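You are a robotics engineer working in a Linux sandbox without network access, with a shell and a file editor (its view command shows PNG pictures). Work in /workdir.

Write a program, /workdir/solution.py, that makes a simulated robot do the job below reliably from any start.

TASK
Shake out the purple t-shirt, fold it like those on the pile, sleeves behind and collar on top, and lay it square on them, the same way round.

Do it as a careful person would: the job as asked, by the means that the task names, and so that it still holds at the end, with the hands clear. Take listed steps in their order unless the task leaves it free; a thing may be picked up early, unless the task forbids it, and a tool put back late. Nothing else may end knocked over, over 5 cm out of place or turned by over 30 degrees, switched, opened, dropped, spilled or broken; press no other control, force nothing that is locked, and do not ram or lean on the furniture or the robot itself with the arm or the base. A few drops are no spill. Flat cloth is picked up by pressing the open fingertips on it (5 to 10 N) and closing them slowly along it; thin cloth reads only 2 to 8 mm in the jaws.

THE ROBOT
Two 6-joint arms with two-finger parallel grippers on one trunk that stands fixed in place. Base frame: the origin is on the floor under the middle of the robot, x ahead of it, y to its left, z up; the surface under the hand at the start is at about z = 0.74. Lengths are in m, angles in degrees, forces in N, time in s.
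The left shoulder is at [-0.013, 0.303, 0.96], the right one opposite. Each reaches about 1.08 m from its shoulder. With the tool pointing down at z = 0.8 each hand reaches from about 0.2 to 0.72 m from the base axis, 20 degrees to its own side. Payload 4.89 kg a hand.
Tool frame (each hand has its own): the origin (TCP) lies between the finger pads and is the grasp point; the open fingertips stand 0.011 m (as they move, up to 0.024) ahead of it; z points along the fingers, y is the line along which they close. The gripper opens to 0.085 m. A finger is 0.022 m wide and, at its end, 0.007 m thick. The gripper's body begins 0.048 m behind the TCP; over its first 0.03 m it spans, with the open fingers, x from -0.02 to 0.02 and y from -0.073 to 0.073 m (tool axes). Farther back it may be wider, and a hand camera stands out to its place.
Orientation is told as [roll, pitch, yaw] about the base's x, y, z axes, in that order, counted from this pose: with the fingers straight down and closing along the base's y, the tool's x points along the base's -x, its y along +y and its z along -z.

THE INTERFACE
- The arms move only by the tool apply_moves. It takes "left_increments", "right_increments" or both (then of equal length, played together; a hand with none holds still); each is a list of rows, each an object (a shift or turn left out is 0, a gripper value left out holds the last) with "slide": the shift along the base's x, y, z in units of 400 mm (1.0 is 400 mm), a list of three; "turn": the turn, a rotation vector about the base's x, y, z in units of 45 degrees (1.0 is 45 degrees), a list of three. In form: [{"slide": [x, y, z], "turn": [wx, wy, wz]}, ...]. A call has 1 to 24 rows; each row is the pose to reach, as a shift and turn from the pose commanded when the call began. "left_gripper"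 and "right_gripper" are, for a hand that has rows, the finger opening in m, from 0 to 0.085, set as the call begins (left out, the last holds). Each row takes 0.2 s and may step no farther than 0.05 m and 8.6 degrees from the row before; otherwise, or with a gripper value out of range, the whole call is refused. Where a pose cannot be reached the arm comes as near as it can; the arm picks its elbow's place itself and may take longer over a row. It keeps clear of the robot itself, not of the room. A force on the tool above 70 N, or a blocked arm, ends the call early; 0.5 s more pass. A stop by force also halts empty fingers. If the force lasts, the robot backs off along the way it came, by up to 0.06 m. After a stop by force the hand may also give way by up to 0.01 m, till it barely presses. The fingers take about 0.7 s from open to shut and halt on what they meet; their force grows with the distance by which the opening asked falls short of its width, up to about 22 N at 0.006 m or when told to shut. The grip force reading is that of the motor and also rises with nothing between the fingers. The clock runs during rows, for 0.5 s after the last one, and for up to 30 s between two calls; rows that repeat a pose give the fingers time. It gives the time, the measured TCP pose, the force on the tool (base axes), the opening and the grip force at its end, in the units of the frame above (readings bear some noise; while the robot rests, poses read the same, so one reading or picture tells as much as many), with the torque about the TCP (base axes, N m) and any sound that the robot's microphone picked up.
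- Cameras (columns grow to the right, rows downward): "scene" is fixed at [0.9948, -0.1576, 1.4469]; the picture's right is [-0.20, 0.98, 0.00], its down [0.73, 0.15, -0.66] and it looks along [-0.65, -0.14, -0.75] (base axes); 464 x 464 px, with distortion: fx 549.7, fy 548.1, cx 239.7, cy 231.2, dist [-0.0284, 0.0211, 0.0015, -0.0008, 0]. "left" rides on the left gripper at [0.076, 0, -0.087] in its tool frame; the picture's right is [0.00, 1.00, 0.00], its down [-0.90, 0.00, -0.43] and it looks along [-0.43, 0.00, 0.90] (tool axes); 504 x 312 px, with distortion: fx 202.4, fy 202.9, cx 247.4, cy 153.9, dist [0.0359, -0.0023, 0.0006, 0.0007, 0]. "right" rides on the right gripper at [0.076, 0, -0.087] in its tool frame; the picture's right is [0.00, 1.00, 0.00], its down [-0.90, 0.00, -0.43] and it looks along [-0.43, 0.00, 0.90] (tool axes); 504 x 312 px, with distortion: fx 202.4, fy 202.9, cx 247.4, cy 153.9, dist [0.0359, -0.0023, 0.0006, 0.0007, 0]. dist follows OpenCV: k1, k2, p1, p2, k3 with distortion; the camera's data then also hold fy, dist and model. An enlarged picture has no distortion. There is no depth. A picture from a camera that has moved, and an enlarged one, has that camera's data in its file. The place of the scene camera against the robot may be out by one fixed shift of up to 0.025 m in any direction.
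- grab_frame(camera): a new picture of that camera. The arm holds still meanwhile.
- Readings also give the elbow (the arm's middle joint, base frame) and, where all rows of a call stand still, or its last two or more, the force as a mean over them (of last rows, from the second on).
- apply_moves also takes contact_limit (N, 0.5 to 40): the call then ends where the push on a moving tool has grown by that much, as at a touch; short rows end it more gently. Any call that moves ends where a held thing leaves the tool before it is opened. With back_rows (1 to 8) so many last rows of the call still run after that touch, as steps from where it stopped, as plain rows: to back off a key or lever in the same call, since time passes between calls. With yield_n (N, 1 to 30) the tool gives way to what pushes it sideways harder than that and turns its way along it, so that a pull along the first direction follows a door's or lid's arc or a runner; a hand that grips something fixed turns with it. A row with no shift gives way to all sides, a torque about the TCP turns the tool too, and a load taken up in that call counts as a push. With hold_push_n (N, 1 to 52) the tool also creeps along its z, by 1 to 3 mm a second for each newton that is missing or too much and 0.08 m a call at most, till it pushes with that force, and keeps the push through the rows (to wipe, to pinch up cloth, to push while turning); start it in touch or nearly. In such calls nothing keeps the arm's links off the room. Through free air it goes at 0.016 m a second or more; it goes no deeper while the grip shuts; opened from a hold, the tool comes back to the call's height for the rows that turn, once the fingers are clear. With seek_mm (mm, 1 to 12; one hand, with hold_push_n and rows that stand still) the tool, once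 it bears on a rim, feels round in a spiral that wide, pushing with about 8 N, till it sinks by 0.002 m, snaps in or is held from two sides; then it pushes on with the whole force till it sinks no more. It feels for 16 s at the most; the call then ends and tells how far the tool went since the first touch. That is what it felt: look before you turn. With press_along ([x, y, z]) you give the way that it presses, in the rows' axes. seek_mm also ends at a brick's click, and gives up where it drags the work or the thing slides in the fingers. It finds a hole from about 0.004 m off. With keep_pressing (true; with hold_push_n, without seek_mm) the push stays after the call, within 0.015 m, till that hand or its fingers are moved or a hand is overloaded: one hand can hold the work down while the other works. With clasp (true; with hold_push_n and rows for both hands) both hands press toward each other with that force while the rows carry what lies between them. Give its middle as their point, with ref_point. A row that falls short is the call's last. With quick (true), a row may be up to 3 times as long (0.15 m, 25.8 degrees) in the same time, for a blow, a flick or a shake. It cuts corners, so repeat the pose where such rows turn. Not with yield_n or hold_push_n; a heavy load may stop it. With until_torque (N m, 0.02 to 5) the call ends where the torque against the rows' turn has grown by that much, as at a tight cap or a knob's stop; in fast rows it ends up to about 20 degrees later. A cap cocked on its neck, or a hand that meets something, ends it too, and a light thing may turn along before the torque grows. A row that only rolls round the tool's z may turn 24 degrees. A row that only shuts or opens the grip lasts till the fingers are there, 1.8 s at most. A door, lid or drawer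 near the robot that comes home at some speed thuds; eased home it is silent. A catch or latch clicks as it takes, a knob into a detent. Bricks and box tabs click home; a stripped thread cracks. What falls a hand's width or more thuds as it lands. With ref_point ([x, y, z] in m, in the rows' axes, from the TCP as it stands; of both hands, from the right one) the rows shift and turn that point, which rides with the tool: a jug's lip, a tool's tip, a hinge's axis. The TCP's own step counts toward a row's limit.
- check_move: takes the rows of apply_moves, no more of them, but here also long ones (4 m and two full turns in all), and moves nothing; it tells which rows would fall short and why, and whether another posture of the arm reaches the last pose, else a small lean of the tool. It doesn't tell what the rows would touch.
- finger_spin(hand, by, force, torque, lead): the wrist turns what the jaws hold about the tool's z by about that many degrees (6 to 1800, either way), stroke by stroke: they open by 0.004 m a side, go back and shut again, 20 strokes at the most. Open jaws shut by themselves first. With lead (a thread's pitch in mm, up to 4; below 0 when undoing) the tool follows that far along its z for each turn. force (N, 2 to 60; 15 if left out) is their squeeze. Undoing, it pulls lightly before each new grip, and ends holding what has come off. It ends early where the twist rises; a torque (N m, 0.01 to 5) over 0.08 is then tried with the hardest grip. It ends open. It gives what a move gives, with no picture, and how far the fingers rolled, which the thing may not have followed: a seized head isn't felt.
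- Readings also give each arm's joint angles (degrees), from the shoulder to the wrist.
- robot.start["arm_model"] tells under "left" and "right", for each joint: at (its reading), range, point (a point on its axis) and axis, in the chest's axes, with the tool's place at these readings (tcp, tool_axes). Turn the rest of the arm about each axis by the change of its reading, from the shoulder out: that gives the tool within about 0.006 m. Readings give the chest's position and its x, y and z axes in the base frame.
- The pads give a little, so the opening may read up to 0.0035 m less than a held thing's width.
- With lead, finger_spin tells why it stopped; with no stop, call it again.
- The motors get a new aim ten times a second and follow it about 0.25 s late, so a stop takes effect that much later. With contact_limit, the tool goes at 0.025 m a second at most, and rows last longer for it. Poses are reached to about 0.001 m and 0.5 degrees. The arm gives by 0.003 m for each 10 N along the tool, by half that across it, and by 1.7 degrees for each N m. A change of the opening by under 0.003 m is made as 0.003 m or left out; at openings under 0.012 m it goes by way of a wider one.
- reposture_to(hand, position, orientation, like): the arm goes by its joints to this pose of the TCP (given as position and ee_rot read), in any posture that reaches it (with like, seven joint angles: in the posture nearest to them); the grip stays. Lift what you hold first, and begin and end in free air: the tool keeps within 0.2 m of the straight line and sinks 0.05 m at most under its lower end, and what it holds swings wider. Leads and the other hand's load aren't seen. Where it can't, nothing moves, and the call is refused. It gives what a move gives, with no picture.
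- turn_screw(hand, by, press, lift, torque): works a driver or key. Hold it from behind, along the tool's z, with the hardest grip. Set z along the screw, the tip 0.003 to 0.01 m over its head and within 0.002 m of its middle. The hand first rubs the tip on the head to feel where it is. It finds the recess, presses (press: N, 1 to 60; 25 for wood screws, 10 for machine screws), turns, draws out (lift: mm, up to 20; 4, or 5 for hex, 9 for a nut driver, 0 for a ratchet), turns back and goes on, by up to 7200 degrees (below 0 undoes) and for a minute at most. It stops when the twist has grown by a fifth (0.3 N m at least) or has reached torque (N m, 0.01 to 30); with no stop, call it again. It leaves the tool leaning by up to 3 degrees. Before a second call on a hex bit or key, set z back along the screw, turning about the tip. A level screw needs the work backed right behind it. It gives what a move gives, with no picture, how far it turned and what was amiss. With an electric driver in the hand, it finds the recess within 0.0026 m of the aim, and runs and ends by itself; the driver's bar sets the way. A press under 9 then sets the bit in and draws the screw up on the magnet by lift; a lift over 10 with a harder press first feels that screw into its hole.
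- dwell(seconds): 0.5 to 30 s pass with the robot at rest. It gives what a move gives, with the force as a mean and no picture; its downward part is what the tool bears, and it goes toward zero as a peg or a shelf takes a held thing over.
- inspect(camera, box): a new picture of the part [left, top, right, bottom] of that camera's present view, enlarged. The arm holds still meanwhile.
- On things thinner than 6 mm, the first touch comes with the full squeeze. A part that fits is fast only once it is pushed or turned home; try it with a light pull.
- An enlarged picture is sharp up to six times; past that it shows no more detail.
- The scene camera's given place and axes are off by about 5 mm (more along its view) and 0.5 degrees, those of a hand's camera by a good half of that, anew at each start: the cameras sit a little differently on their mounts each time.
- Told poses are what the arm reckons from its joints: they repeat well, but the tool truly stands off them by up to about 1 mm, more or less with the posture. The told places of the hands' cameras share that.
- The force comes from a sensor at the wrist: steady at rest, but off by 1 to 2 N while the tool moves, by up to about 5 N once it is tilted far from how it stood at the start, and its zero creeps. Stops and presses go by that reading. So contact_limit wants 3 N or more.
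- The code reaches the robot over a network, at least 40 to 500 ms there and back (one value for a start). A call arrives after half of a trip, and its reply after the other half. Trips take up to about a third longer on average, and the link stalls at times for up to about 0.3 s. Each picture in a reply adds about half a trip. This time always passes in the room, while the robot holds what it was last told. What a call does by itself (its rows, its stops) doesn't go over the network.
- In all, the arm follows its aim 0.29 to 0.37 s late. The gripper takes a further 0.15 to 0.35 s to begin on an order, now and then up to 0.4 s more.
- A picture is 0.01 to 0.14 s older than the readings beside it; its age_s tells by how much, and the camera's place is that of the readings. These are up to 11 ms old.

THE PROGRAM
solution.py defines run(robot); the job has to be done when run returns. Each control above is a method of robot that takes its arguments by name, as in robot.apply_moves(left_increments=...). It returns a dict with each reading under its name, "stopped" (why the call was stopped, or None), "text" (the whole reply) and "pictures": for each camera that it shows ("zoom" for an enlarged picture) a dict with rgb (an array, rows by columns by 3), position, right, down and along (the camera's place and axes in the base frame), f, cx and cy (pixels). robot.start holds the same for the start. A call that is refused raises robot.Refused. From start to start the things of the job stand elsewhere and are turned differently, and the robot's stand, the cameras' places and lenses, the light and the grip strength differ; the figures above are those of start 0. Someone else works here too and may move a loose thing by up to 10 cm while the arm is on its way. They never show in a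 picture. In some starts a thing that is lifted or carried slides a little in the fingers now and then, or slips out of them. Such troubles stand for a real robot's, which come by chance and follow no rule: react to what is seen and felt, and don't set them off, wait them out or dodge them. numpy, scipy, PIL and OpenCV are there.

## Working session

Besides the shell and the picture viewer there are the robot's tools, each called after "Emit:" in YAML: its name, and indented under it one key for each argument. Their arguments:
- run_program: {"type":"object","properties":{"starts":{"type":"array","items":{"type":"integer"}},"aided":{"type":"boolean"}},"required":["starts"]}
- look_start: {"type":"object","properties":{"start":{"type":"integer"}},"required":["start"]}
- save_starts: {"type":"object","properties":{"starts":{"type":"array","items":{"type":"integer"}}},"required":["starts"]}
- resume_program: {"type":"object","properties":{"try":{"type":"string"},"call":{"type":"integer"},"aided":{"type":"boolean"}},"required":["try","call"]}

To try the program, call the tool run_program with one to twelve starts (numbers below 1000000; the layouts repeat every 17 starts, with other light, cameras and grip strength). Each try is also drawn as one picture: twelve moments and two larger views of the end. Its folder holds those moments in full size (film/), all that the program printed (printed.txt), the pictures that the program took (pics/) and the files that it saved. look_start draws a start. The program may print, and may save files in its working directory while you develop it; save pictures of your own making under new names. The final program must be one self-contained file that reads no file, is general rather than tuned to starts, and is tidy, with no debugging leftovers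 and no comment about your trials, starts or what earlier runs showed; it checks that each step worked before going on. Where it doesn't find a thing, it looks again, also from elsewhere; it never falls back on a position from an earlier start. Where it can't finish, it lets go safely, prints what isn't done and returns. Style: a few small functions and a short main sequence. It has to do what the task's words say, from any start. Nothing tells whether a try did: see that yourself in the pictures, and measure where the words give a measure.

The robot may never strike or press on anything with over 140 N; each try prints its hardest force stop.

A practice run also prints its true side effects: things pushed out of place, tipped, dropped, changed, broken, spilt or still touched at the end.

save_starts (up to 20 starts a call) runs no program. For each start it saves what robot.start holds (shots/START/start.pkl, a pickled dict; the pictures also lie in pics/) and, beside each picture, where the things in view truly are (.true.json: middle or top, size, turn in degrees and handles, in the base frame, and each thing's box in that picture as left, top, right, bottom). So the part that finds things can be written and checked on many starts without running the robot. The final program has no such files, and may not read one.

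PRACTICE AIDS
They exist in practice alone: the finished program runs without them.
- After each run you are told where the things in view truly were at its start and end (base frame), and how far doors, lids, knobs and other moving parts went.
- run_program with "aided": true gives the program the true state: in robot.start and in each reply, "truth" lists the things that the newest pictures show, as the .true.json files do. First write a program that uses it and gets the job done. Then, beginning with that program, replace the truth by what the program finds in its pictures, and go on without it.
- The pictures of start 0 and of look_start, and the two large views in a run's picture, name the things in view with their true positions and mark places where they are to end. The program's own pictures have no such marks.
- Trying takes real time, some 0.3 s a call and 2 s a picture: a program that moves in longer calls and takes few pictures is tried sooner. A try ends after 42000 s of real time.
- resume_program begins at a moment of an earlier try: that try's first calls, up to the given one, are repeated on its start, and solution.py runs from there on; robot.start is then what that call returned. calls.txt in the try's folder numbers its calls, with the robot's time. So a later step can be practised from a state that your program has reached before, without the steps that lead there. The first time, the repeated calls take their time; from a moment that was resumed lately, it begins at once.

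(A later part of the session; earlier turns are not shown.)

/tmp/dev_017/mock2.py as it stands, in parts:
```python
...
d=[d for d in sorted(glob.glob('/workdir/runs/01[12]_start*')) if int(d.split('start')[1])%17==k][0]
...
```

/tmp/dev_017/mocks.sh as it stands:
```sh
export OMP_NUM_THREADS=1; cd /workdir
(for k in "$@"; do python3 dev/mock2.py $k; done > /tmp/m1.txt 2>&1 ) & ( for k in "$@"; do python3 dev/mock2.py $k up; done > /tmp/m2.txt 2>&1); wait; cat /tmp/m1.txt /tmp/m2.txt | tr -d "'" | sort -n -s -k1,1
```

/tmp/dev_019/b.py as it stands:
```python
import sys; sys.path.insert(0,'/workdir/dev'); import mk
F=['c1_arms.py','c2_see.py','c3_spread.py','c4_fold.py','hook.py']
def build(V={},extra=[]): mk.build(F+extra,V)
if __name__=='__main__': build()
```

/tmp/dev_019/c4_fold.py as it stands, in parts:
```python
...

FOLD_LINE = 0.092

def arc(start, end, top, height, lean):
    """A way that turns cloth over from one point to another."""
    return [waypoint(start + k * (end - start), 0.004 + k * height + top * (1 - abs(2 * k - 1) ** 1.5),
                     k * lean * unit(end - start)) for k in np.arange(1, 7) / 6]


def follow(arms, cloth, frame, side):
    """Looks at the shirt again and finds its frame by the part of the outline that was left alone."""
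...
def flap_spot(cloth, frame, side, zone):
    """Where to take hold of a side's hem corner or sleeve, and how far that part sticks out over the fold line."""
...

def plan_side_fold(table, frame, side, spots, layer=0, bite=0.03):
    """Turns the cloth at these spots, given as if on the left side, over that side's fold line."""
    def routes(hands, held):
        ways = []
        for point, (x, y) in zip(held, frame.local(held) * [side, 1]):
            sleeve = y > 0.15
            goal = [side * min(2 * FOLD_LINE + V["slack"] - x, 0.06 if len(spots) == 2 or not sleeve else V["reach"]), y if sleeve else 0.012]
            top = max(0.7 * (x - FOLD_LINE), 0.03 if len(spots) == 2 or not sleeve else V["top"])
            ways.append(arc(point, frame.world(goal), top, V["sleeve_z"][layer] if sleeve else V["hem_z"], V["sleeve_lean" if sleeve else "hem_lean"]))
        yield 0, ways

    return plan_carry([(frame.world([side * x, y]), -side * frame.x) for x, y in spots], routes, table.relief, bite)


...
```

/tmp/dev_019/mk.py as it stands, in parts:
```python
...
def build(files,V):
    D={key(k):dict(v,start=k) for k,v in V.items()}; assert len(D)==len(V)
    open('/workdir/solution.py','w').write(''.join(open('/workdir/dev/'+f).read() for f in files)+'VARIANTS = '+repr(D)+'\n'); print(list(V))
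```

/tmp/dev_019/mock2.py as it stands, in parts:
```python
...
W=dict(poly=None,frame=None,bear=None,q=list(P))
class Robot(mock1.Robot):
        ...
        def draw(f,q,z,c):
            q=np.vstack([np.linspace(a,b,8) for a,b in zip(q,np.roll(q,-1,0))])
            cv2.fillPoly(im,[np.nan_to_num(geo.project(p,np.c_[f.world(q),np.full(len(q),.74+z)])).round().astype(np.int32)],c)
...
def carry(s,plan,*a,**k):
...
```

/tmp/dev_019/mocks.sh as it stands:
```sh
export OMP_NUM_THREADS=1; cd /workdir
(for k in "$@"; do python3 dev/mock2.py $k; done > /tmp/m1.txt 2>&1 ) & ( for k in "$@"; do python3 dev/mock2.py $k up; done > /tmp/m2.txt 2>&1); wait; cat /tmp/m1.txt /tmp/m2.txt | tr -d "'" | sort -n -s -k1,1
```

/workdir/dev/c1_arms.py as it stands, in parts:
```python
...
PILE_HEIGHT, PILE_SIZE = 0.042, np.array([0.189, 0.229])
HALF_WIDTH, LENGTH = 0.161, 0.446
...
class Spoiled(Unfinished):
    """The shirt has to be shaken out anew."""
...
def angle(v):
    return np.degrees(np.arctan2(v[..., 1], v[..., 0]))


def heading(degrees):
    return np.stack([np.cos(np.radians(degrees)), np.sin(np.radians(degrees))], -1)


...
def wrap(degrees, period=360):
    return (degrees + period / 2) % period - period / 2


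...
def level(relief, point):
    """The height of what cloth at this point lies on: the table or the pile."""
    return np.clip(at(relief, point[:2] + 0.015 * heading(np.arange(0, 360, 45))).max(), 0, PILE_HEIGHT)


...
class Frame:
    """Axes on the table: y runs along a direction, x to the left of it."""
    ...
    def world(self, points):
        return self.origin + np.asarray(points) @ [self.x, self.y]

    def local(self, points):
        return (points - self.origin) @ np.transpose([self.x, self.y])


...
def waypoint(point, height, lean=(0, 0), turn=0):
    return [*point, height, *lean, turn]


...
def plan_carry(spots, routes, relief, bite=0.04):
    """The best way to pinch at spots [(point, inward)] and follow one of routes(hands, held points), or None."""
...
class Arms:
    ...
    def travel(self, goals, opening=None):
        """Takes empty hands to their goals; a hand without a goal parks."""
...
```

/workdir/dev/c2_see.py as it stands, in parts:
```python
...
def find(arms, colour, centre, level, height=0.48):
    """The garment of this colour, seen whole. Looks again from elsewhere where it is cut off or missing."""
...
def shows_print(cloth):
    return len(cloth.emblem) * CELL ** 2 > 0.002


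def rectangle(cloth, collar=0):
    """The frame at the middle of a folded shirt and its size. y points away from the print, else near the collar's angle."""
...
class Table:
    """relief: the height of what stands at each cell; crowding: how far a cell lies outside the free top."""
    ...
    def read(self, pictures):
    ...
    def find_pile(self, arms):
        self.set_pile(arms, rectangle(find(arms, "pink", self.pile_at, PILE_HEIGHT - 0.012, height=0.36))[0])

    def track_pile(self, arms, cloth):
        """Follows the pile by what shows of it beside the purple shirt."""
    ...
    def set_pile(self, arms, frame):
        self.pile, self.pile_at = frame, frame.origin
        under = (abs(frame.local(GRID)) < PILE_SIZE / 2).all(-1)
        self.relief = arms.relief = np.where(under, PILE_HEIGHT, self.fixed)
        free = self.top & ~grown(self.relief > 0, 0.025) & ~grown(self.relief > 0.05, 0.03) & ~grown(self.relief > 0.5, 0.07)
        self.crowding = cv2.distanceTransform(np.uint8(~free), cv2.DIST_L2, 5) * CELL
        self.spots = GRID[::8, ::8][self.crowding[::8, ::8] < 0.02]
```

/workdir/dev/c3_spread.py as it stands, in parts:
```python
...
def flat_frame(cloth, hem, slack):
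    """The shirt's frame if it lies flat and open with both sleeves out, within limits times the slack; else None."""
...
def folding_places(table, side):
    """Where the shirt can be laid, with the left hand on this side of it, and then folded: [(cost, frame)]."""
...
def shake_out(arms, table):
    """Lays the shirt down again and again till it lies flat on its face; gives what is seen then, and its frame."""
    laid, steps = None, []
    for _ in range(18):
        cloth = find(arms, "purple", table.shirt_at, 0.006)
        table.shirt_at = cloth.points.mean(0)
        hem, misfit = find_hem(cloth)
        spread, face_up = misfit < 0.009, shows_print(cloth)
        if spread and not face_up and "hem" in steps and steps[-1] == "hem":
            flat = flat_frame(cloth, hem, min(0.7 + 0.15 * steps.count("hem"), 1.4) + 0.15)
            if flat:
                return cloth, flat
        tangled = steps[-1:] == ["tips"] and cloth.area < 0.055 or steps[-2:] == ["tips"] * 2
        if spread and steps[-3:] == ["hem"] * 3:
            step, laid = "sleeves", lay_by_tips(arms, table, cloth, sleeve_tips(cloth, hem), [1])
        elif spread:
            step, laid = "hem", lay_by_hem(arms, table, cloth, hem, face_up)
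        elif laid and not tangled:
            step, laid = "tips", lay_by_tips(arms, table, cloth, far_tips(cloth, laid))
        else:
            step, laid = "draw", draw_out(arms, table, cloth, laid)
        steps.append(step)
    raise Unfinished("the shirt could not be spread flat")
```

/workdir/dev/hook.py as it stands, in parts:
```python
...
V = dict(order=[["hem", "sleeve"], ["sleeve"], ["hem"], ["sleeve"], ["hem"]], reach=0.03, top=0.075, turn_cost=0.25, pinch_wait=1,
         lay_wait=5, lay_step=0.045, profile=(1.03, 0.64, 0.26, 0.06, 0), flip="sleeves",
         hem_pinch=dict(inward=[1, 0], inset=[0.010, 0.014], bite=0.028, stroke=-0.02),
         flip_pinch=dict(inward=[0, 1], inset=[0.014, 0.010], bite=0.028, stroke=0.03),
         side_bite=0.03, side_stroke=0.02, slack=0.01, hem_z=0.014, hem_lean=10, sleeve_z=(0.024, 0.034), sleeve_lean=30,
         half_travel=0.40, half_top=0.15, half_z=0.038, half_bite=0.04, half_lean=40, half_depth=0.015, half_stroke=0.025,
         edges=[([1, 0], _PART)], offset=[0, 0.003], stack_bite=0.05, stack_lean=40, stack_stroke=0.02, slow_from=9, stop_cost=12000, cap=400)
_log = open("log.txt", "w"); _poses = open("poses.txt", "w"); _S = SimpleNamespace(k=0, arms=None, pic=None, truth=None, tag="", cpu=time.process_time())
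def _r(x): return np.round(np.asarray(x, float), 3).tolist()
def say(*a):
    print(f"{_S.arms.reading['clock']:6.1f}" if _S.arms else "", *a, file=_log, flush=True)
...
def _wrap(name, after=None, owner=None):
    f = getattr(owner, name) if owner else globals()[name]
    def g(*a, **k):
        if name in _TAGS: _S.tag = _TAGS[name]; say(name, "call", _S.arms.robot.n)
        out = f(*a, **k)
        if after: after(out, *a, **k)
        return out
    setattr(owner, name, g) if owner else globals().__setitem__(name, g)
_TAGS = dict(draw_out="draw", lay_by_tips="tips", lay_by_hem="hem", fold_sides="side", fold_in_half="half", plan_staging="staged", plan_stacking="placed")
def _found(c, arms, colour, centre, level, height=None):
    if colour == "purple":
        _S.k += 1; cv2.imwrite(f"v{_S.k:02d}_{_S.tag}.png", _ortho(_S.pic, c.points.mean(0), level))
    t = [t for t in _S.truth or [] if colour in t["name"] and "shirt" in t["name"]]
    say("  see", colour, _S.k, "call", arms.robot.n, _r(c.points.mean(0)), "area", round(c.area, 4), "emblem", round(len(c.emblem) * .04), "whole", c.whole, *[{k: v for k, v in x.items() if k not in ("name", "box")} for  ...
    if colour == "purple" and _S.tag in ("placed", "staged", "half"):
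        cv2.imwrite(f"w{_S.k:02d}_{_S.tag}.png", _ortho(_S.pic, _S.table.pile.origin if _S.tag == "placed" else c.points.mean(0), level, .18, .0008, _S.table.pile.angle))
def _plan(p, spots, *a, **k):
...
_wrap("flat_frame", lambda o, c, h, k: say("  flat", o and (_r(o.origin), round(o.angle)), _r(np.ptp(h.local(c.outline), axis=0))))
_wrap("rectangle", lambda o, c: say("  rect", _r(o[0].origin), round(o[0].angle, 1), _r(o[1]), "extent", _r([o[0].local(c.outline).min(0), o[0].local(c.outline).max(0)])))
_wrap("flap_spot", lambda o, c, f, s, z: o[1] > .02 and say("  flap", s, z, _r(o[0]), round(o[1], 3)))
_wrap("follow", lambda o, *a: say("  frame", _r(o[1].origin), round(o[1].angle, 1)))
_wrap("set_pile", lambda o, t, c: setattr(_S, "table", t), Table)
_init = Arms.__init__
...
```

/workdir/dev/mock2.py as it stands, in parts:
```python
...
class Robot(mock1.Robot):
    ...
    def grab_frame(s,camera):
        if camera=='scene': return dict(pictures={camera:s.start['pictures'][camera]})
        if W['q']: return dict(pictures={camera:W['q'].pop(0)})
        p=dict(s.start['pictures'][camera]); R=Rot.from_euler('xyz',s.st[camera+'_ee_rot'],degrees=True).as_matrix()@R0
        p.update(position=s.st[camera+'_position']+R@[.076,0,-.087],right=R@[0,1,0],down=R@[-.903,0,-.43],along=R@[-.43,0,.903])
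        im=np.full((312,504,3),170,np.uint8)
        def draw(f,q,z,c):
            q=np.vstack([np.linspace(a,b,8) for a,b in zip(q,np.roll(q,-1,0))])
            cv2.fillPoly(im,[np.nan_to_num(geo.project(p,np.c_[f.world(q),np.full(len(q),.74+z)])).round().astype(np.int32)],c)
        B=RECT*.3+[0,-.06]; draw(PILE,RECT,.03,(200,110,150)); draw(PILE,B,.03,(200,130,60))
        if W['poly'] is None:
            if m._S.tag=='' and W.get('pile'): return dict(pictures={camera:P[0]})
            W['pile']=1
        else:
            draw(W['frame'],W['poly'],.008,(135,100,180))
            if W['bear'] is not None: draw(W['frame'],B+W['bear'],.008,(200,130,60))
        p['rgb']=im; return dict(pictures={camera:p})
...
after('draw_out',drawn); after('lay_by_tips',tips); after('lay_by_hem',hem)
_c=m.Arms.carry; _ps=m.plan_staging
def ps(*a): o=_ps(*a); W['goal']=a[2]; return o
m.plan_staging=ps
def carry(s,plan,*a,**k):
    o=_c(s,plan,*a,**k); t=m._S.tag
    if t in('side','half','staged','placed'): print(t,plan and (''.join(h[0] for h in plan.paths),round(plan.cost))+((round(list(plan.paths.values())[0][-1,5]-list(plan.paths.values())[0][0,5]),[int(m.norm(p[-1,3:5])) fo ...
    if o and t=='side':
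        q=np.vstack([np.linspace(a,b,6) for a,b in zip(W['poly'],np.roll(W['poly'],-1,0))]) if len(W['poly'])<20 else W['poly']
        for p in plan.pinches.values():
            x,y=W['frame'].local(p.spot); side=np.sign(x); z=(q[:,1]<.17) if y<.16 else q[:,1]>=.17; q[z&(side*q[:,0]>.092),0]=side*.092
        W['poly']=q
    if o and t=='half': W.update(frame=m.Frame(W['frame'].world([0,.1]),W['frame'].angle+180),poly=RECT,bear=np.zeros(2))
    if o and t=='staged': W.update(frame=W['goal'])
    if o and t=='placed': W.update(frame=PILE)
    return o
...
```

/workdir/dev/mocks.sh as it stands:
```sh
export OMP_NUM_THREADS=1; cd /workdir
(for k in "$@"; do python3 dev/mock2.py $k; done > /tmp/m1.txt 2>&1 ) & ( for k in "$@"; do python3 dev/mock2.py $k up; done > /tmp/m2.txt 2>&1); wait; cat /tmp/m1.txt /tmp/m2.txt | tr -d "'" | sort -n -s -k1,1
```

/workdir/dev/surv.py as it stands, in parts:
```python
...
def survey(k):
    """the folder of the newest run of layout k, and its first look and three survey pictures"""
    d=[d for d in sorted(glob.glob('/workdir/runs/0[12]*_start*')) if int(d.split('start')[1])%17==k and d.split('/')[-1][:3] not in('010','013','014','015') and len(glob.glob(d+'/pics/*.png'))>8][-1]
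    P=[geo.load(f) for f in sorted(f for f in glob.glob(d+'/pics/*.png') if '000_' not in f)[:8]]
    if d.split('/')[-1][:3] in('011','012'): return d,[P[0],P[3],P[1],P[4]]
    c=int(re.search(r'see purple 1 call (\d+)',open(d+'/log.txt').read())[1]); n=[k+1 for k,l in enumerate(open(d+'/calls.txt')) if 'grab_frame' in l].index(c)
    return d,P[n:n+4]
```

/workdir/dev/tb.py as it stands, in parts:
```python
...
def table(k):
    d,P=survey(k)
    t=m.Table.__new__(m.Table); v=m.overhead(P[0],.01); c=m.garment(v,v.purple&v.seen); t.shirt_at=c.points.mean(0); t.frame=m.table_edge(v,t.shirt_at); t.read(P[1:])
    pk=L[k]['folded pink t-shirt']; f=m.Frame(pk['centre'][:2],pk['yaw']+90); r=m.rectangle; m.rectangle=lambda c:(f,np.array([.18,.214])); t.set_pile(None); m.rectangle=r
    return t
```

View /workdir/v/a.png

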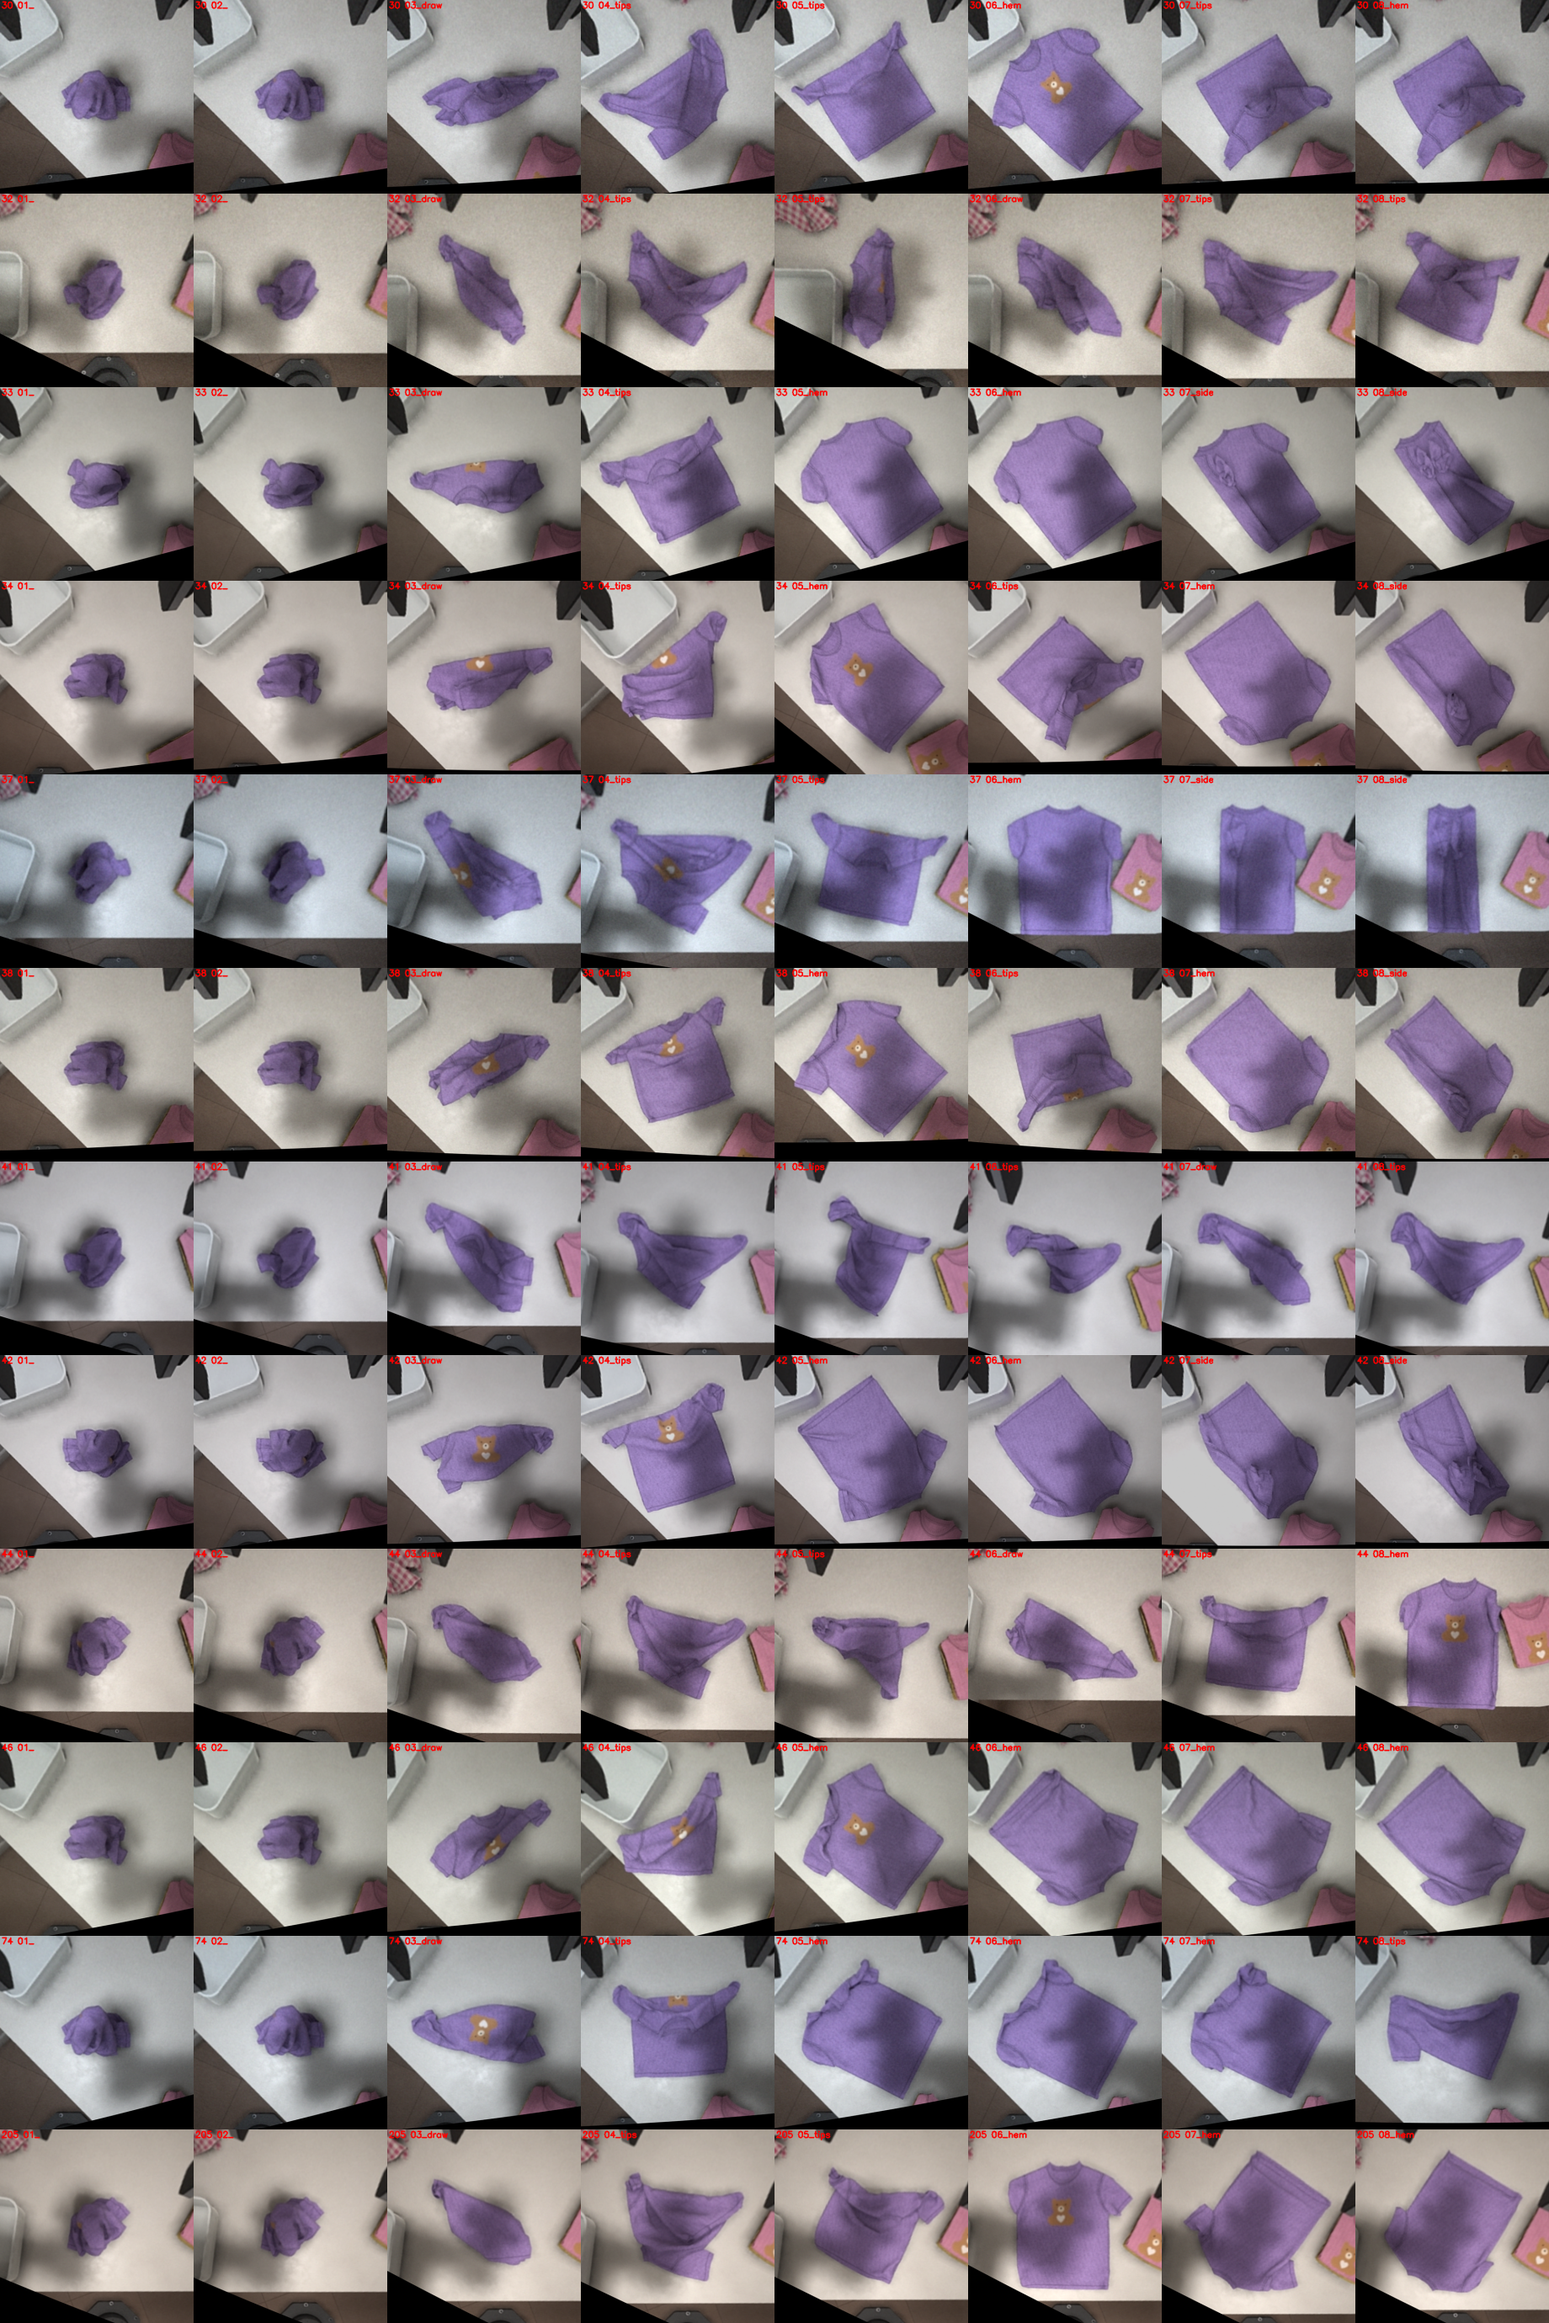

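```bash
cd /workdir/dev; python3 - <<'E'
def sub(f,a,b):
    s=open(f).read(); assert s.count(a)>=1,(f,a); open(f,'w').write(s.replace(a,b,1))
sub('c3_spread.py','''not face_up and "hem" in steps and steps[-1] == "hem":
            flat = flat_frame(cloth, hem, min(0.7 + 0.15 * steps.count("hem"), 1.4) + 0.15)''','''not face_up and steps[-1:] == ["hem"]:
            flat = flat_frame(cloth, hem, min(0.85 + 0.12 * steps.count("hem"), 1.5))''')
s=open('c4_fold.py').read()
s=s.replace('FOLD_LINE = 0.092','FOLD_LINE = 0.091')
i=s.index('def plan_side_fold')
s=s[:i]+'''def plan_side_fold(table, frame, side, spots, layer, bite):
    """Turns the cloth at these spots, given as if on the left side, over that side's fold line."""
    def way(point):
        x, y = frame.local(point) * [side, 1]
        mirror, top = 2 * FOLD_LINE + 0.01 - x, 0.7 * (x - FOLD_LINE)
        if y < 0.15:
            return arc(point, frame.world([side * min(mirror, 0.06), 0.012]), max(top, 0.03), 0.014, 10)
        reach, least = (0.06, 0.03) if len(spots) == 2 else (0.03, 0.075)
        return arc(point, frame.world([side * min(mirror, reach), y]), max(top, least), 0.024 + 0.01 * layer, 30)

    return plan_carry([(frame.world([side * x, y]), -side * frame.x) for x, y in spots],
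                      lambda hands, held: [(0, [way(point) for point in held])], table.relief, bite)


def fold_sides(arms, table, cloth, frame):
    """Folds both sides with their sleeves onto the back; gives what is seen then, and the frame."""
    for layer, side in enumerate(sorted((1, -1), key=lambda side: side * frame.x @ table.frame.y)):
        bite = 0.03
        for zones in (["hem", "sleeve"], ["sleeve"], ["hem"], ["sleeve"], ["hem"]):
            spots, excesses = zip(*[flap_spot(cloth, frame, side, zone) for zone in zones])
            plan = plan_side_fold(table, frame, side, spots, layer, bite) if min(excesses) > 0.02 else None
            if plan:
                bite = bite if arms.carry(plan, stroke=0.02) else 0.042
                cloth, frame = follow(arms, cloth, frame, side)
    return cloth, frame


def strip_frame(cloth, frame):
    """The frame of a shirt whose sides are folded in, from the middles of its two ends."""
    x, y = frame.local(cloth.points).T
    ends = [frame.world([np.percentile(x[abs(y - y.min() - place) < 0.03], [2, 98]).mean(), y.min() + place]) for place in (0.06, 0.34)]
    frame = Frame(ends[0], angle(ends[1] - ends[0]))
    return Frame(frame.world([0, np.percentile(frame.local(cloth.points)[:, 1], 1) - 0.004]), frame.angle)


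def plan_half_fold(table, frame, spots, length):
    def way(point):
        x, y = frame.local(point)
        return arc(point, frame.world([x, 2 * (length - V["package"]) - 0.014 - y]), V["half_top"], V["half_z"], V["half_lean"])

    return plan_carry([(frame.world(spot), frame.y) for spot in spots],
                      lambda hands, held: [(0, [way(point) for point in held])], table.relief, V["half_bite"])


def fold_in_half(arms, table, cloth, frame):
    """Brings the hem over toward the shoulders; gives what is seen then, and the frame."""
    for depth in V["half_depth"] + np.array([0, 0.006, 0.012]):
        frame = strip_frame(cloth, frame)
        x, y = frame.local(cloth.points).T
        plans = (plan_half_fold(table, frame, [[place, y[abs(x - place) < 0.011].min() + depth] for place in (half, -half)], y.max())
                 for half in (0.066, 0.074))
        held = arms.carry(next(filter(None, plans), None), thickness=0.004, force=8, stroke=V["half_stroke"])
        cloth = find(arms, "purple", frame.world([0, LENGTH * (0.72 if held else 0.5)]), 0.014)
        length = np.ptp(frame.local(cloth.outline)[:, 1])
        if length < 0.28:
            return cloth, frame
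        if length < np.ptp(y) - 0.04:
            break
    raise Spoiled("the shirt could not be folded in half")


# ---------------------------------------------------------------- laying it on the pile

def plan_at_fold(table, package, size, places, bite, ways):
    """Takes the folded shirt by these places on its fold and follows one of ways(held points in its frame)."""
    spots = [(package.world([x, bite / 2 - 0.006 - size[1] / 2]), package.y) for x in places]
    return plan_carry(spots, lambda hands, held: ways(package.local(held)), table.relief, bite)


def plan_hang(table, package, size, turn_over, places, bite, beyond):
    """Lifts the folded shirt till it hangs, sets its collar on the pile's far end and lays it down from there."""
    def way(x, y, turn):
        pile, hang, low = table.pile, size[1] / 2 - y, PILE_HEIGHT + 0.025
        base, top = level(table.relief, package.world([x, y])), low + 1.02 * hang
        lifted, over = package.world([0, y + 0.1]), pile.world([0, y + beyond + hang])
        points = [waypoint(package.world([x, y + ahead]), height) for ahead, height in ((0.03, base + 0.07), (0.07, 0.18), (0.1, top))]
        points += [waypoint(lifted + k * (over - lifted) + x * heading(package.angle + 90 + k * turn), top, turn=k * turn)
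                   for k in (1 / 3, 2 / 3, 1)]
        return points + [waypoint(pile.world([-x if turn_over else x, y + beyond + short * hang]), low + high * hang,
                                  -V["stack_lean"] * (1 - 0.7 * short) * pile.y, turn)
                         for short, high in V["hang"]]

    def ways(held):
        least = wrap(table.pile.angle - package.angle + 180 * turn_over)
        for turn in [least] + [least - 360 * np.sign(least)] * int(abs(least) > 130):
            yield abs(turn) / 4, [way(x, y, turn) for x, y in held]

    return plan_at_fold(table, package, size, places, bite, ways)


def plan_tug(table, package, size):
    """Takes the shirt on the pile by the corners of its fold, pulls them apart and draws it square."""
    def way(x, y):
        start, end = package.world([x, y]), table.pile.world([x + 0.006 * np.sign(x), y - 0.011])
        return [waypoint(start, 0.085), waypoint((start + end) / 2, 0.085, -20 * table.pile.y), waypoint(end, 0.064, -35 * table.pile.y)]

    return plan_at_fold(table, package, size, np.array([1, -1]) * (size[0] / 2 - 0.02), 0.04, lambda held: [(0, [way(x, y) for x, y in held])])


def overhang(table, cloth):
    """How far the shirt reaches out over the pile's edges: [[right, near], [left, far]]."""
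    return np.percentile(table.pile.local(cloth.points), [0.7, 99.3], axis=0) * [[-1], [1]] - PILE_SIZE / 2


def stack(arms, table, cloth, frame):
    """Turns the folded shirt over onto the pile and draws it square there."""
    table.find_pile(arms)
    for _ in range(5):
        package, size = rectangle(cloth, frame.angle)
        x, y = table.pile.local(package.origin)
        turn_over, on_pile = not shows_print(cloth), max(abs(x), abs(y)) < 0.1
        square = abs(overhang(table, cloth)).max() < V["edge"] and abs(wrap(package.angle - table.pile.angle)) < 5
        if square and not turn_over:
            return
        plan = plan_tug(table, package, size) if on_pile and not turn_over and y > -0.005 else None
        if plan:
            held = arms.carry(plan, thickness=0.016, force=9, stroke=-0.02)
        else:
            plan = (V["two"] and plan_hang(table, package, size, turn_over, np.array([1, -1]) * (size[0] / 2 - 0.022), V["two_bite"], V["two_beyond"])
                    or plan_hang(table, package, size, turn_over, [0], V["one_bite"], V["one_beyond"]))
            held = arms.carry(plan, thickness=0.014, force=12, stroke=-V["stack_stroke"], slow_from=7)
        if held or on_pile:
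            cloth = find(arms, "purple", table.pile.origin, PILE_HEIGHT + 0.018, height=0.36)
            table.track_pile(arms, cloth)
        else:
            cloth = find(arms, "purple", package.origin, 0.014)
    raise Spoiled("the folded shirt could not be laid square on the pile")


def run(robot):
    arms = Arms(robot)
    try:
        table = Table(arms)
        table.folding_places = {side: folding_places(table, side) for side in (1, -1)}
        cloth, frame = shake_out(arms, table)
        cloth, frame = fold_sides(arms, table, cloth, frame)
        cloth, frame = fold_in_half(arms, table, cloth, frame)
        stack(arms, table, cloth, frame)
    except Unfinished as reason:
        print("Not done:", reason)
    arms.travel({}, opening=0.085)
'''
open('c4_fold.py','w').write(s)
s=open('hook.py').read()
i=s.index('_PART ='); j=s.index('_log = open')
s=s[:i]+'''V = dict(package=0.25, half_top=0.12, half_z=0.03, half_bite=0.036, half_lean=30, half_depth=0.012, half_stroke=0.025,
         hang=[(0.95, 0.86), (0.62, 0.70), (0.31, 0.42), (0.125, 0.19), (0, 0)], stack_lean=40, stack_stroke=0.02, edge=0.016,
         two=True, two_bite=0.05, two_beyond=-0.012, one_bite=0.06, one_beyond=0.005, cap=560)
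'''+s[j:]
s=s.replace('plan_staging="staged", plan_stacking="placed"','plan_tug="tug", plan_hang="placed"').replace('("placed", "staged", "half")','("placed", "tug", "half")').replace('if _S.tag == "placed" else','if _S.tag != "half" else')
s=s.replace('_wrap("rectangle", lambda o, c:','_wrap("rectangle", lambda o, c, *a:')
s=s.replace('_wrap("set_pile", lambda o, t, c: setattr(_S, "table", t), Table)','''_wrap("set_pile", lambda o, t, a, f: (setattr(_S, "table", t), say("  pile", _r(f.origin), round(f.angle, 1))), Table)
_wrap("overhang", lambda o, *a: say("  overhang", _r(o)))''')
s=s.replace('''    t = [t for t in _S.truth or [] if colour in t["name"] and "shirt" in t["name"]]''','''    t = [t for t in _S.truth or [] if "shirt" in t["name"] and (colour in t["name"] or "pink" in t["name"] and _S.tag in ("placed", "tug"))]''').replace('for x in t[:1]]','for x in t[:2]]')
open('hook.py','w').write(s)
s=open('tb.py').read()
s=s.replace("r=m.rectangle; m.rectangle=lambda c:(f,np.array([.18,.214])); t.set_pile(None); m.rectangle=r","t.set_pile(types.SimpleNamespace(),f)")
open('tb.py','w').write(s)
s=open('mock2.py').read()
s=s.replace('''_c=m.Arms.carry; _ps=m.plan_staging
def ps(*a): o=_ps(*a); W['goal']=a[2]; return o
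m.plan_staging=ps
''','_c=m.Arms.carry\n').replace("'staged'","'tug'")
s=s.replace("W.update(frame=m.Frame(W['frame'].world([0,.1]),W['frame'].angle+180),poly=RECT,bear=np.zeros(2))","W.update(frame=m.Frame(W['frame'].world([0,.32]),W['frame'].angle),poly=RECT*[1,1.1],bear=None)")
s=s.replace("W.update(frame=W['goal'])","W.update(frame=PILE)").replace("if o and t=='placed': W.update(frame=PILE)","if o and t=='placed': W.update(frame=m.Frame(PILE.world([0,.025 if len(plan.paths)==1 else 0]),PILE.angle),poly=RECT,bear=np.zeros(2))")
s=s.replace("draw(W['frame'],W['poly'],.008,","z=.06 if m._S.tag in('placed','tug') else .008; draw(W['frame'],W['poly'],z,").replace("B+W['bear'],.008","B+W['bear'],z")
open('mock2.py','w').write(s)
s=open('surv.py').read().replace("not in('010','013','014','015')","not in('010','013','014','015','020','021','022') and d.split('/')[-1][:3]<'023'"); open('surv.py','w').write(s)
E
cat mock1.py | head -40; python3 b.py; time bash mocks.sh 0 1 2 3 5 8
```

```text
"""kinematic mock with a drawn shirt: checks for bugs only"""
import sys, os, pickle, json, time, numpy as np, cv2, importlib.util
sys.path.insert(0,'/workdir/dev'); import geo
from scipy.spatial.transform import Rotation as Rot
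R0=np.diag([-1.,1,-1])
FLAT=np.array([(.161,0),(.161,.266),(.2,.265),(.245,.335),(.135,.398),(.052,.446),(0,.428)]); FLAT=np.vstack([FLAT,FLAT[-2::-1]*[-1,1]])
STRIP=np.array([(.095,0),(.095,.42),(.052,.446),(-.052,.446),(-.095,.42),(-.095,0)])
class Robot:
    class Refused(Exception): pass
    def __init__(s,k,script):
        s.start=pickle.load(open(f'/workdir/shots/{k}/start.pkl','rb')); s.start['truth']=json.load(open(f'/workdir/shots/{k}/pics/000_scene.true.json'))['things']+json.load(open(f'/workdir/shots/{k}/pics/000_left.true.json'))['things']
        s.st={k:v for k,v in s.start.items() if k not in('pictures','truth')}; s.script=script; s.n=0
    def apply_moves(s,**a):
        n=0
        for h in('left','right'):
            rows=a.get(h+'_increments')
            if rows is None: continue
            assert 1<=len(rows)<=24 and n in (0,len(rows)); n=len(rows); pp=np.zeros(3); pr=Rot.identity()
            for r in rows:
                p=np.array(r.get('slide',[0,0,0]))*.4; q=Rot.from_rotvec(np.array(r.get('turn',[0,0,0]))*45,degrees=True); k=3 if a.get('quick') else 1
                assert np.linalg.norm(p-pp)<=.05*k and np.degrees((q*pr.inv()).magnitude())<=8.6*k,(p,pp)
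                pp,pr=p,q
            s.st[h+'_position']=(s.st[h+'_position']+pp).tolist()
            s.st[h+'_ee_rot']=(pr*Rot.from_euler('xyz',s.st[h+'_ee_rot'],degrees=True)).as_euler('xyz',degrees=True).tolist()
            if h+'_gripper' in a: s.st[h+'_gripper_width']=max(a[h+'_gripper'],.002)
        s.st['clock']=round(s.st['clock']+n*.2+.9,1)
        return dict(s.st)
    def grab_frame(s,camera,**k):
        p=dict(s.start['pictures'][camera])
        if camera=='scene': return dict(pictures={camera:p},truth=[])
        R=Rot.from_euler('xyz',s.st[camera+'_ee_rot'],degrees=True).as_matrix()@R0
        p.update(position=s.st[camera+'_position']+R@[.076,0,-.087],right=R@[0,1,0],down=R@[-.903,0,-.43],along=R@[-.43,0,.903])
        poly,o,a=s.script(s); v=np.array([np.cos(np.radians(a)),np.sin(np.radians(a))]); e=np.array([-v[1],v[0]])
        w=lambda q:np.column_stack([o+q[:,:1]*e+q[:,1:]*v,np.full(len(q),.748)])
        im=np.full((312,504,3),170,np.uint8); cv2.fillPoly(im,[geo.project(p,w(poly)).astype(np.int32)],(135,100,180)); p['rgb']=im
        c=w(np.array([(-.161,0),(.161,0),(-.245,.335),(.245,.335),(0,.428)])).round(3).tolist(); s.n+=1
        return dict(pictures={camera:p},truth=[dict(name='purple',top_z=0,lies_open=0,own_corners=c[:4],neck=c[4])])
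    inspect=grab_frame
if __name__=='__main__':
    sp=importlib.util.spec_from_file_location('m','/workdir/solution.py'); m=importlib.util.module_from_spec(sp); sp.loader.exec_module(m)
[]
0 draw_out:False:0s Not done: the purple shirt was not found
clock 44.0
clock 43.6
clock 44.6
clock 43.8
clock 44.2
clock 44.0
0 draw_out:False:0s Not done: the purple shirt was not found
clock 44.0
clock 43.6
clock 44.6
clock 43.8
clock 44.2
clock 44.0
1 draw_out:False:0s Not done: the purple shirt was not found
1 draw_out:False:0s Not done: the purple shirt was not found
2 draw_out:False:0s Not done: the purple shirt was not found
2 draw_out:False:0s Not done: the purple shirt was not found
3 draw_out:False:0s Not done: the purple shirt was not found
3 draw_out:False:0s Not done: the purple shirt was not found
5 draw_out:False:0s Not done: the purple shirt was not found
5 draw_out:False:0s Not done: the purple shirt was not found
8 draw_out:False:0s Not done: the purple shirt was not found
8 draw_out:False:0s Not done: the purple shirt was not found
real	1m7.548s
user	2m10.445s
sys	0m1.963s
```

```bash
cd /workdir/dev; python3 - <<'E'
s=open('mock1.py').read()
s=s.replace("            if h+'_gripper' in a:","            s.st[h+'_ft_force']=[0,0,a.get('hold_push_n',0)]\n            if h+'_gripper' in a:")
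open('mock1.py','w').write(s)
E
time bash mocks.sh 0 1 2 3 4 5 6 7 8 9 10 11 12 13 14 15 16
```

```text
0 lay 90 [-0.24  0.24] side (rl, 186) side (r, 5) side (r, 3) half (lr, 100) placed (r, 27, 71, [38]) tug (lr, 132, 0, [38, 23]) clock 210.3
0 lay -110 [0.15 0.28] side (lr, 154) side (r, 5) side (r, 2) half (rl, 105) placed (r, 29, -88, [37]) tug (lr, 132, 0, [38, 23]) clock 214.8
1 lay 0 [-0.07  0.05] side (rl, 9) side (rl, 11) half (lr, 30) placed (lr, 429, 149, [33, 23]) clock 188.1
1 lay 160 [-0.14  0.47] side (rl, 13) side (l, 4) side (l, 30) half (rl, 50) placed (rl, 62, -13, [38, 40]) clock 191.0
2 lay 90 [-0.24  0.29] side (rl, 186) side (r, 5) side (r, 3) half (lr, 110) placed (r, 41, 91, [23]) tug (lr, 145, 0, [27, 47]) clock 220.5
2 lay -110 [0.14 0.33] side (lr, 168) side (r, 5) side (r, 2) half (rl, 107) placed (r, 35, -71, [22]) tug (lr, 123, 0, [31, 40]) clock 213.5
3 lay 0 [-0.1   0.02] side (rl, 30) side (rl, 11) half (lr, 41) placed (lr, 421, 148, [33, 23]) clock 187.8
3 lay 170 [-0.11  0.47] side (rl, 86) side (l, 4) side (l, 29) half (rl, 88) placed (rl, 51, -21, [40, 43]) clock 193.3
4 lay 90 [-0.24  0.23] side (rl, 186) side (r, 5) side (r, 3) half (lr, 129) placed (r, 38, 101, [23]) tug (lr, 176, 0, [33, 48]) clock 221.5
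4 lay -90 [0.19 0.22] side (lr, 50) side (r, 5) side (r, 2) half (rl, 151) placed (r, 32, -78, [23]) tug (lr, 176, 0, [33, 48]) clock 209.9
5 lay 0 [-0.06  0.05] side (rl, 7) side (rl, 7) half (lr, 21) placed (lr, 865, 199, [45, 37]) clock 191.6
5 lay 160 [-0.16  0.46] side (rl, 7) side (rl, 98) half (rl, 18) placed (rl, 42, 39, [37, 30]) clock 175.7
6 lay 100 [-0.23  0.31] side (rl, 73) side (r, 5) side (r, 3) half (lr, 80) placed (r, 63, 96, [10]) tug (lr, 189, 0, [31, 52]) clock 225.0
6 lay -130 [0.09 0.37] side (rl, 94) side (r, 4) side (r, 2) half (rl, 91) placed (rl, 253, -34, [7, 38]) clock 198.0
7 lay 0 [-0.08  0.03] side (rl, 7) side (rl, 11) half (lr, 33) placed (lr, 883, 195, [47, 23]) clock 197.7
7 lay 160 [-0.14  0.48] side (rl, 37) side (l, 5) side (l, 9) half (rl, 45) placed (rl, 34, 34, [37, 33]) clock 188.8
8 lay 100 [-0.23  0.28] side (rl, 102) side (r, 5) side (r, 3) half (lr, 127) placed (r, 56, 103, [16]) tug (lr, 156, 0, [23, 37]) clock 220.0
8 lay -100 [0.19 0.31] side (lr, 106) side (r, 5) side (r, 6) half (rl, 155) placed (rl, 374, -59, [16, 31]) clock 192.9
9 lay 100 [-0.22  0.29] side (rl, 101) side (r, 5) side (r, 3) half (lr, 158) placed (r, 41, 95, [23]) tug (lr, 199, 0, [23, 69]) clock 220.5
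9 lay -110 [0.18 0.32] side (lr, 135) side (r, 5) side (r, 2) half (rl, 145) placed (r, 29, -55, [23]) tug (lr, 126, 0, [27, 48]) clock 211.8
10 lay -60 [0.16 0.13] side (lr, 28) side (l, 7) side (l, 49) half (lr, 250) placed (r, 37, -105, [38]) tug (lr, 20, 0, [22, 22]) clock 213.4
10 lay 160 [-0.11  0.47] side (rl, 68) side (l, 5) side (l, 30) half (rl, 68) placed (rl, 38, 36, [37, 33]) clock 194.3
11 lay 100 [-0.25  0.28] side (rl, 98) side (r, 5) side (r, 3) half (lr, 140) placed (r, 27, 71, [33]) tug (lr, 63, 0, [31, 7]) clock 214.4
11 lay -110 [0.11 0.32] side (lr, 135) side (r, 5) side (r, 2) half (rl, 85) placed (r, 30, -79, [37]) tug (lr, 53, 0, [31, 7]) clock 206.3
12 lay 100 [-0.23  0.3 ] side (rl, 125) side (r, 7) side (r, 3) half (lr, 129) placed (r, 38, 102, [23]) tug (lr, 85, 0, [27, 48]) clock 223.4
12 lay -120 [0.13 0.32] side (rl, 192) side (r, 5) side (r, 2) half (rl, 80) placed (r, 25, -39, [27]) tug (lr, 85, 0, [27, 48]) clock 220.6
13 lay 100 [-0.22  0.28] side (rl, 100) side (r, 5) side (r, 7) half (lr, 155) placed (r, 46, 102, [16]) tug (lr, 186, 0, [27, 63]) clock 220.1
13 lay -120 [0.14 0.32] side (lr, 190) side (r, 5) side (r, 2) half (rl, 101) placed (r, 30, -40, [21]) tug (lr, 186, 0, [27, 63]) clock 216.8
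14 lay 90 [-0.23  0.29] side (rl, 186) side (r, 5) side (r, 6) half (lr, 88) placed (r, 43, 89, [27]) tug (lr, 121, 0, [23, 45]) clock 215.5
14 lay -110 [0.16 0.33] side (lr, 170) side (r, 2) half (rl, 120) placed (r, 39, -69, [30]) tug (lr, 121, 0, [23, 45]) clock 203.5
15 lay 0 [-0.05  0.05] side (rl, 7) side (rl, 7) half (lr, 21) placed (lr, 345, 154, [40, 16]) clock 186.1
15 lay 160 [-0.14  0.46] side (rl, 7) side (rl, 98) half (rl, 18) placed (rl, 31, -3, [37, 38]) clock 183.5
16 lay 90 [-0.21  0.25] side (rl, 69) side (r, 5) side (r, 2) half (lr, 60) placed (r, 51, 120, [16]) tug (lr, 123, 0, [21, 53]) clock 214.8
16 lay -110 [0.19 0.35] side (lr, 114) side (r, 5) side (r, 14) half (rl, 254) placed (rl, 182, -40, [30, 22]) clock 194.0
real	4m44.685s
user	8m56.311s
sys	0m9.042s
```

```bash
cd /workdir/dev; cat > x3.py <<'E'
def experiment(robot):
    V["cap"] = 1e9
    arms = Arms(robot); table = Table(arms)
    cloth = find(arms, "purple", table.shirt_at, 0.008)
    try:
        cloth, frame = fold_in_half(arms, table, cloth, Frame([0.884, -0.268], -141.1))
        stack(arms, table, cloth, frame)
    except Unfinished as reason:
        print("Not done:", reason)
E
python3 -c "
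import sys; sys.path.insert(0,'/workdir/dev'); import b; b.build({},['x3.py'])"; sed -i 's/    for _ in range(5):\n        package/XX/' c4_fold.py; sed -n '80,86p' ../runs/019_start42/calls.txt | cut -c1-120
```

```text
[]
80 201.8 s apply_moves
81 203.2 s apply_moves
82 204.7 s apply_moves
83 206.9 s apply_moves
84 207.0 s grab_frame
85 214.7 s apply_moves
86 216.3 s apply_moves
```

Emit:
resume_program:
  try: "019_start42"
  call: 84
  aided: true

```text
start 42: the program ran to its end; ended at 296 s after 42 calls; force stops 0; side effects: none; picture: runs/023_start42/film.png
truly, at the start (base frame, m): purple t-shirt middle [0.677, -0.331, 0.772], its own corners (two of the hem, then the upper outer ends) [[0.738, -0.382, 0.741], [0.68, -0.338, 0.741], [0.713, -0.227, 0.741], [0.663, -0.423, 0.741]], the middle of its top edge [0.635, -0.254, 0.745], 20% lying open; folded pink t-shirt middle [0.412, -0.58, 0.771], turned -113.0 degrees; folded yellow t-shirt middle [0.412, -0.586, 0.75], turned -114.0 degrees
truly, at the end (base frame, m): purple t-shirt middle [0.389, -0.575, 0.796], its own corners (two of the hem, then the upper outer ends) [[0.457, -0.499, 0.777], [0.382, -0.63, 0.783], [0.394, -0.625, 0.79], [0.426, -0.59, 0.797]], the middle of its top edge [0.523, -0.632, 0.777], 35% lying open; folded pink t-shirt middle [0.412, -0.58, 0.771], turned -113.0 degrees
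```

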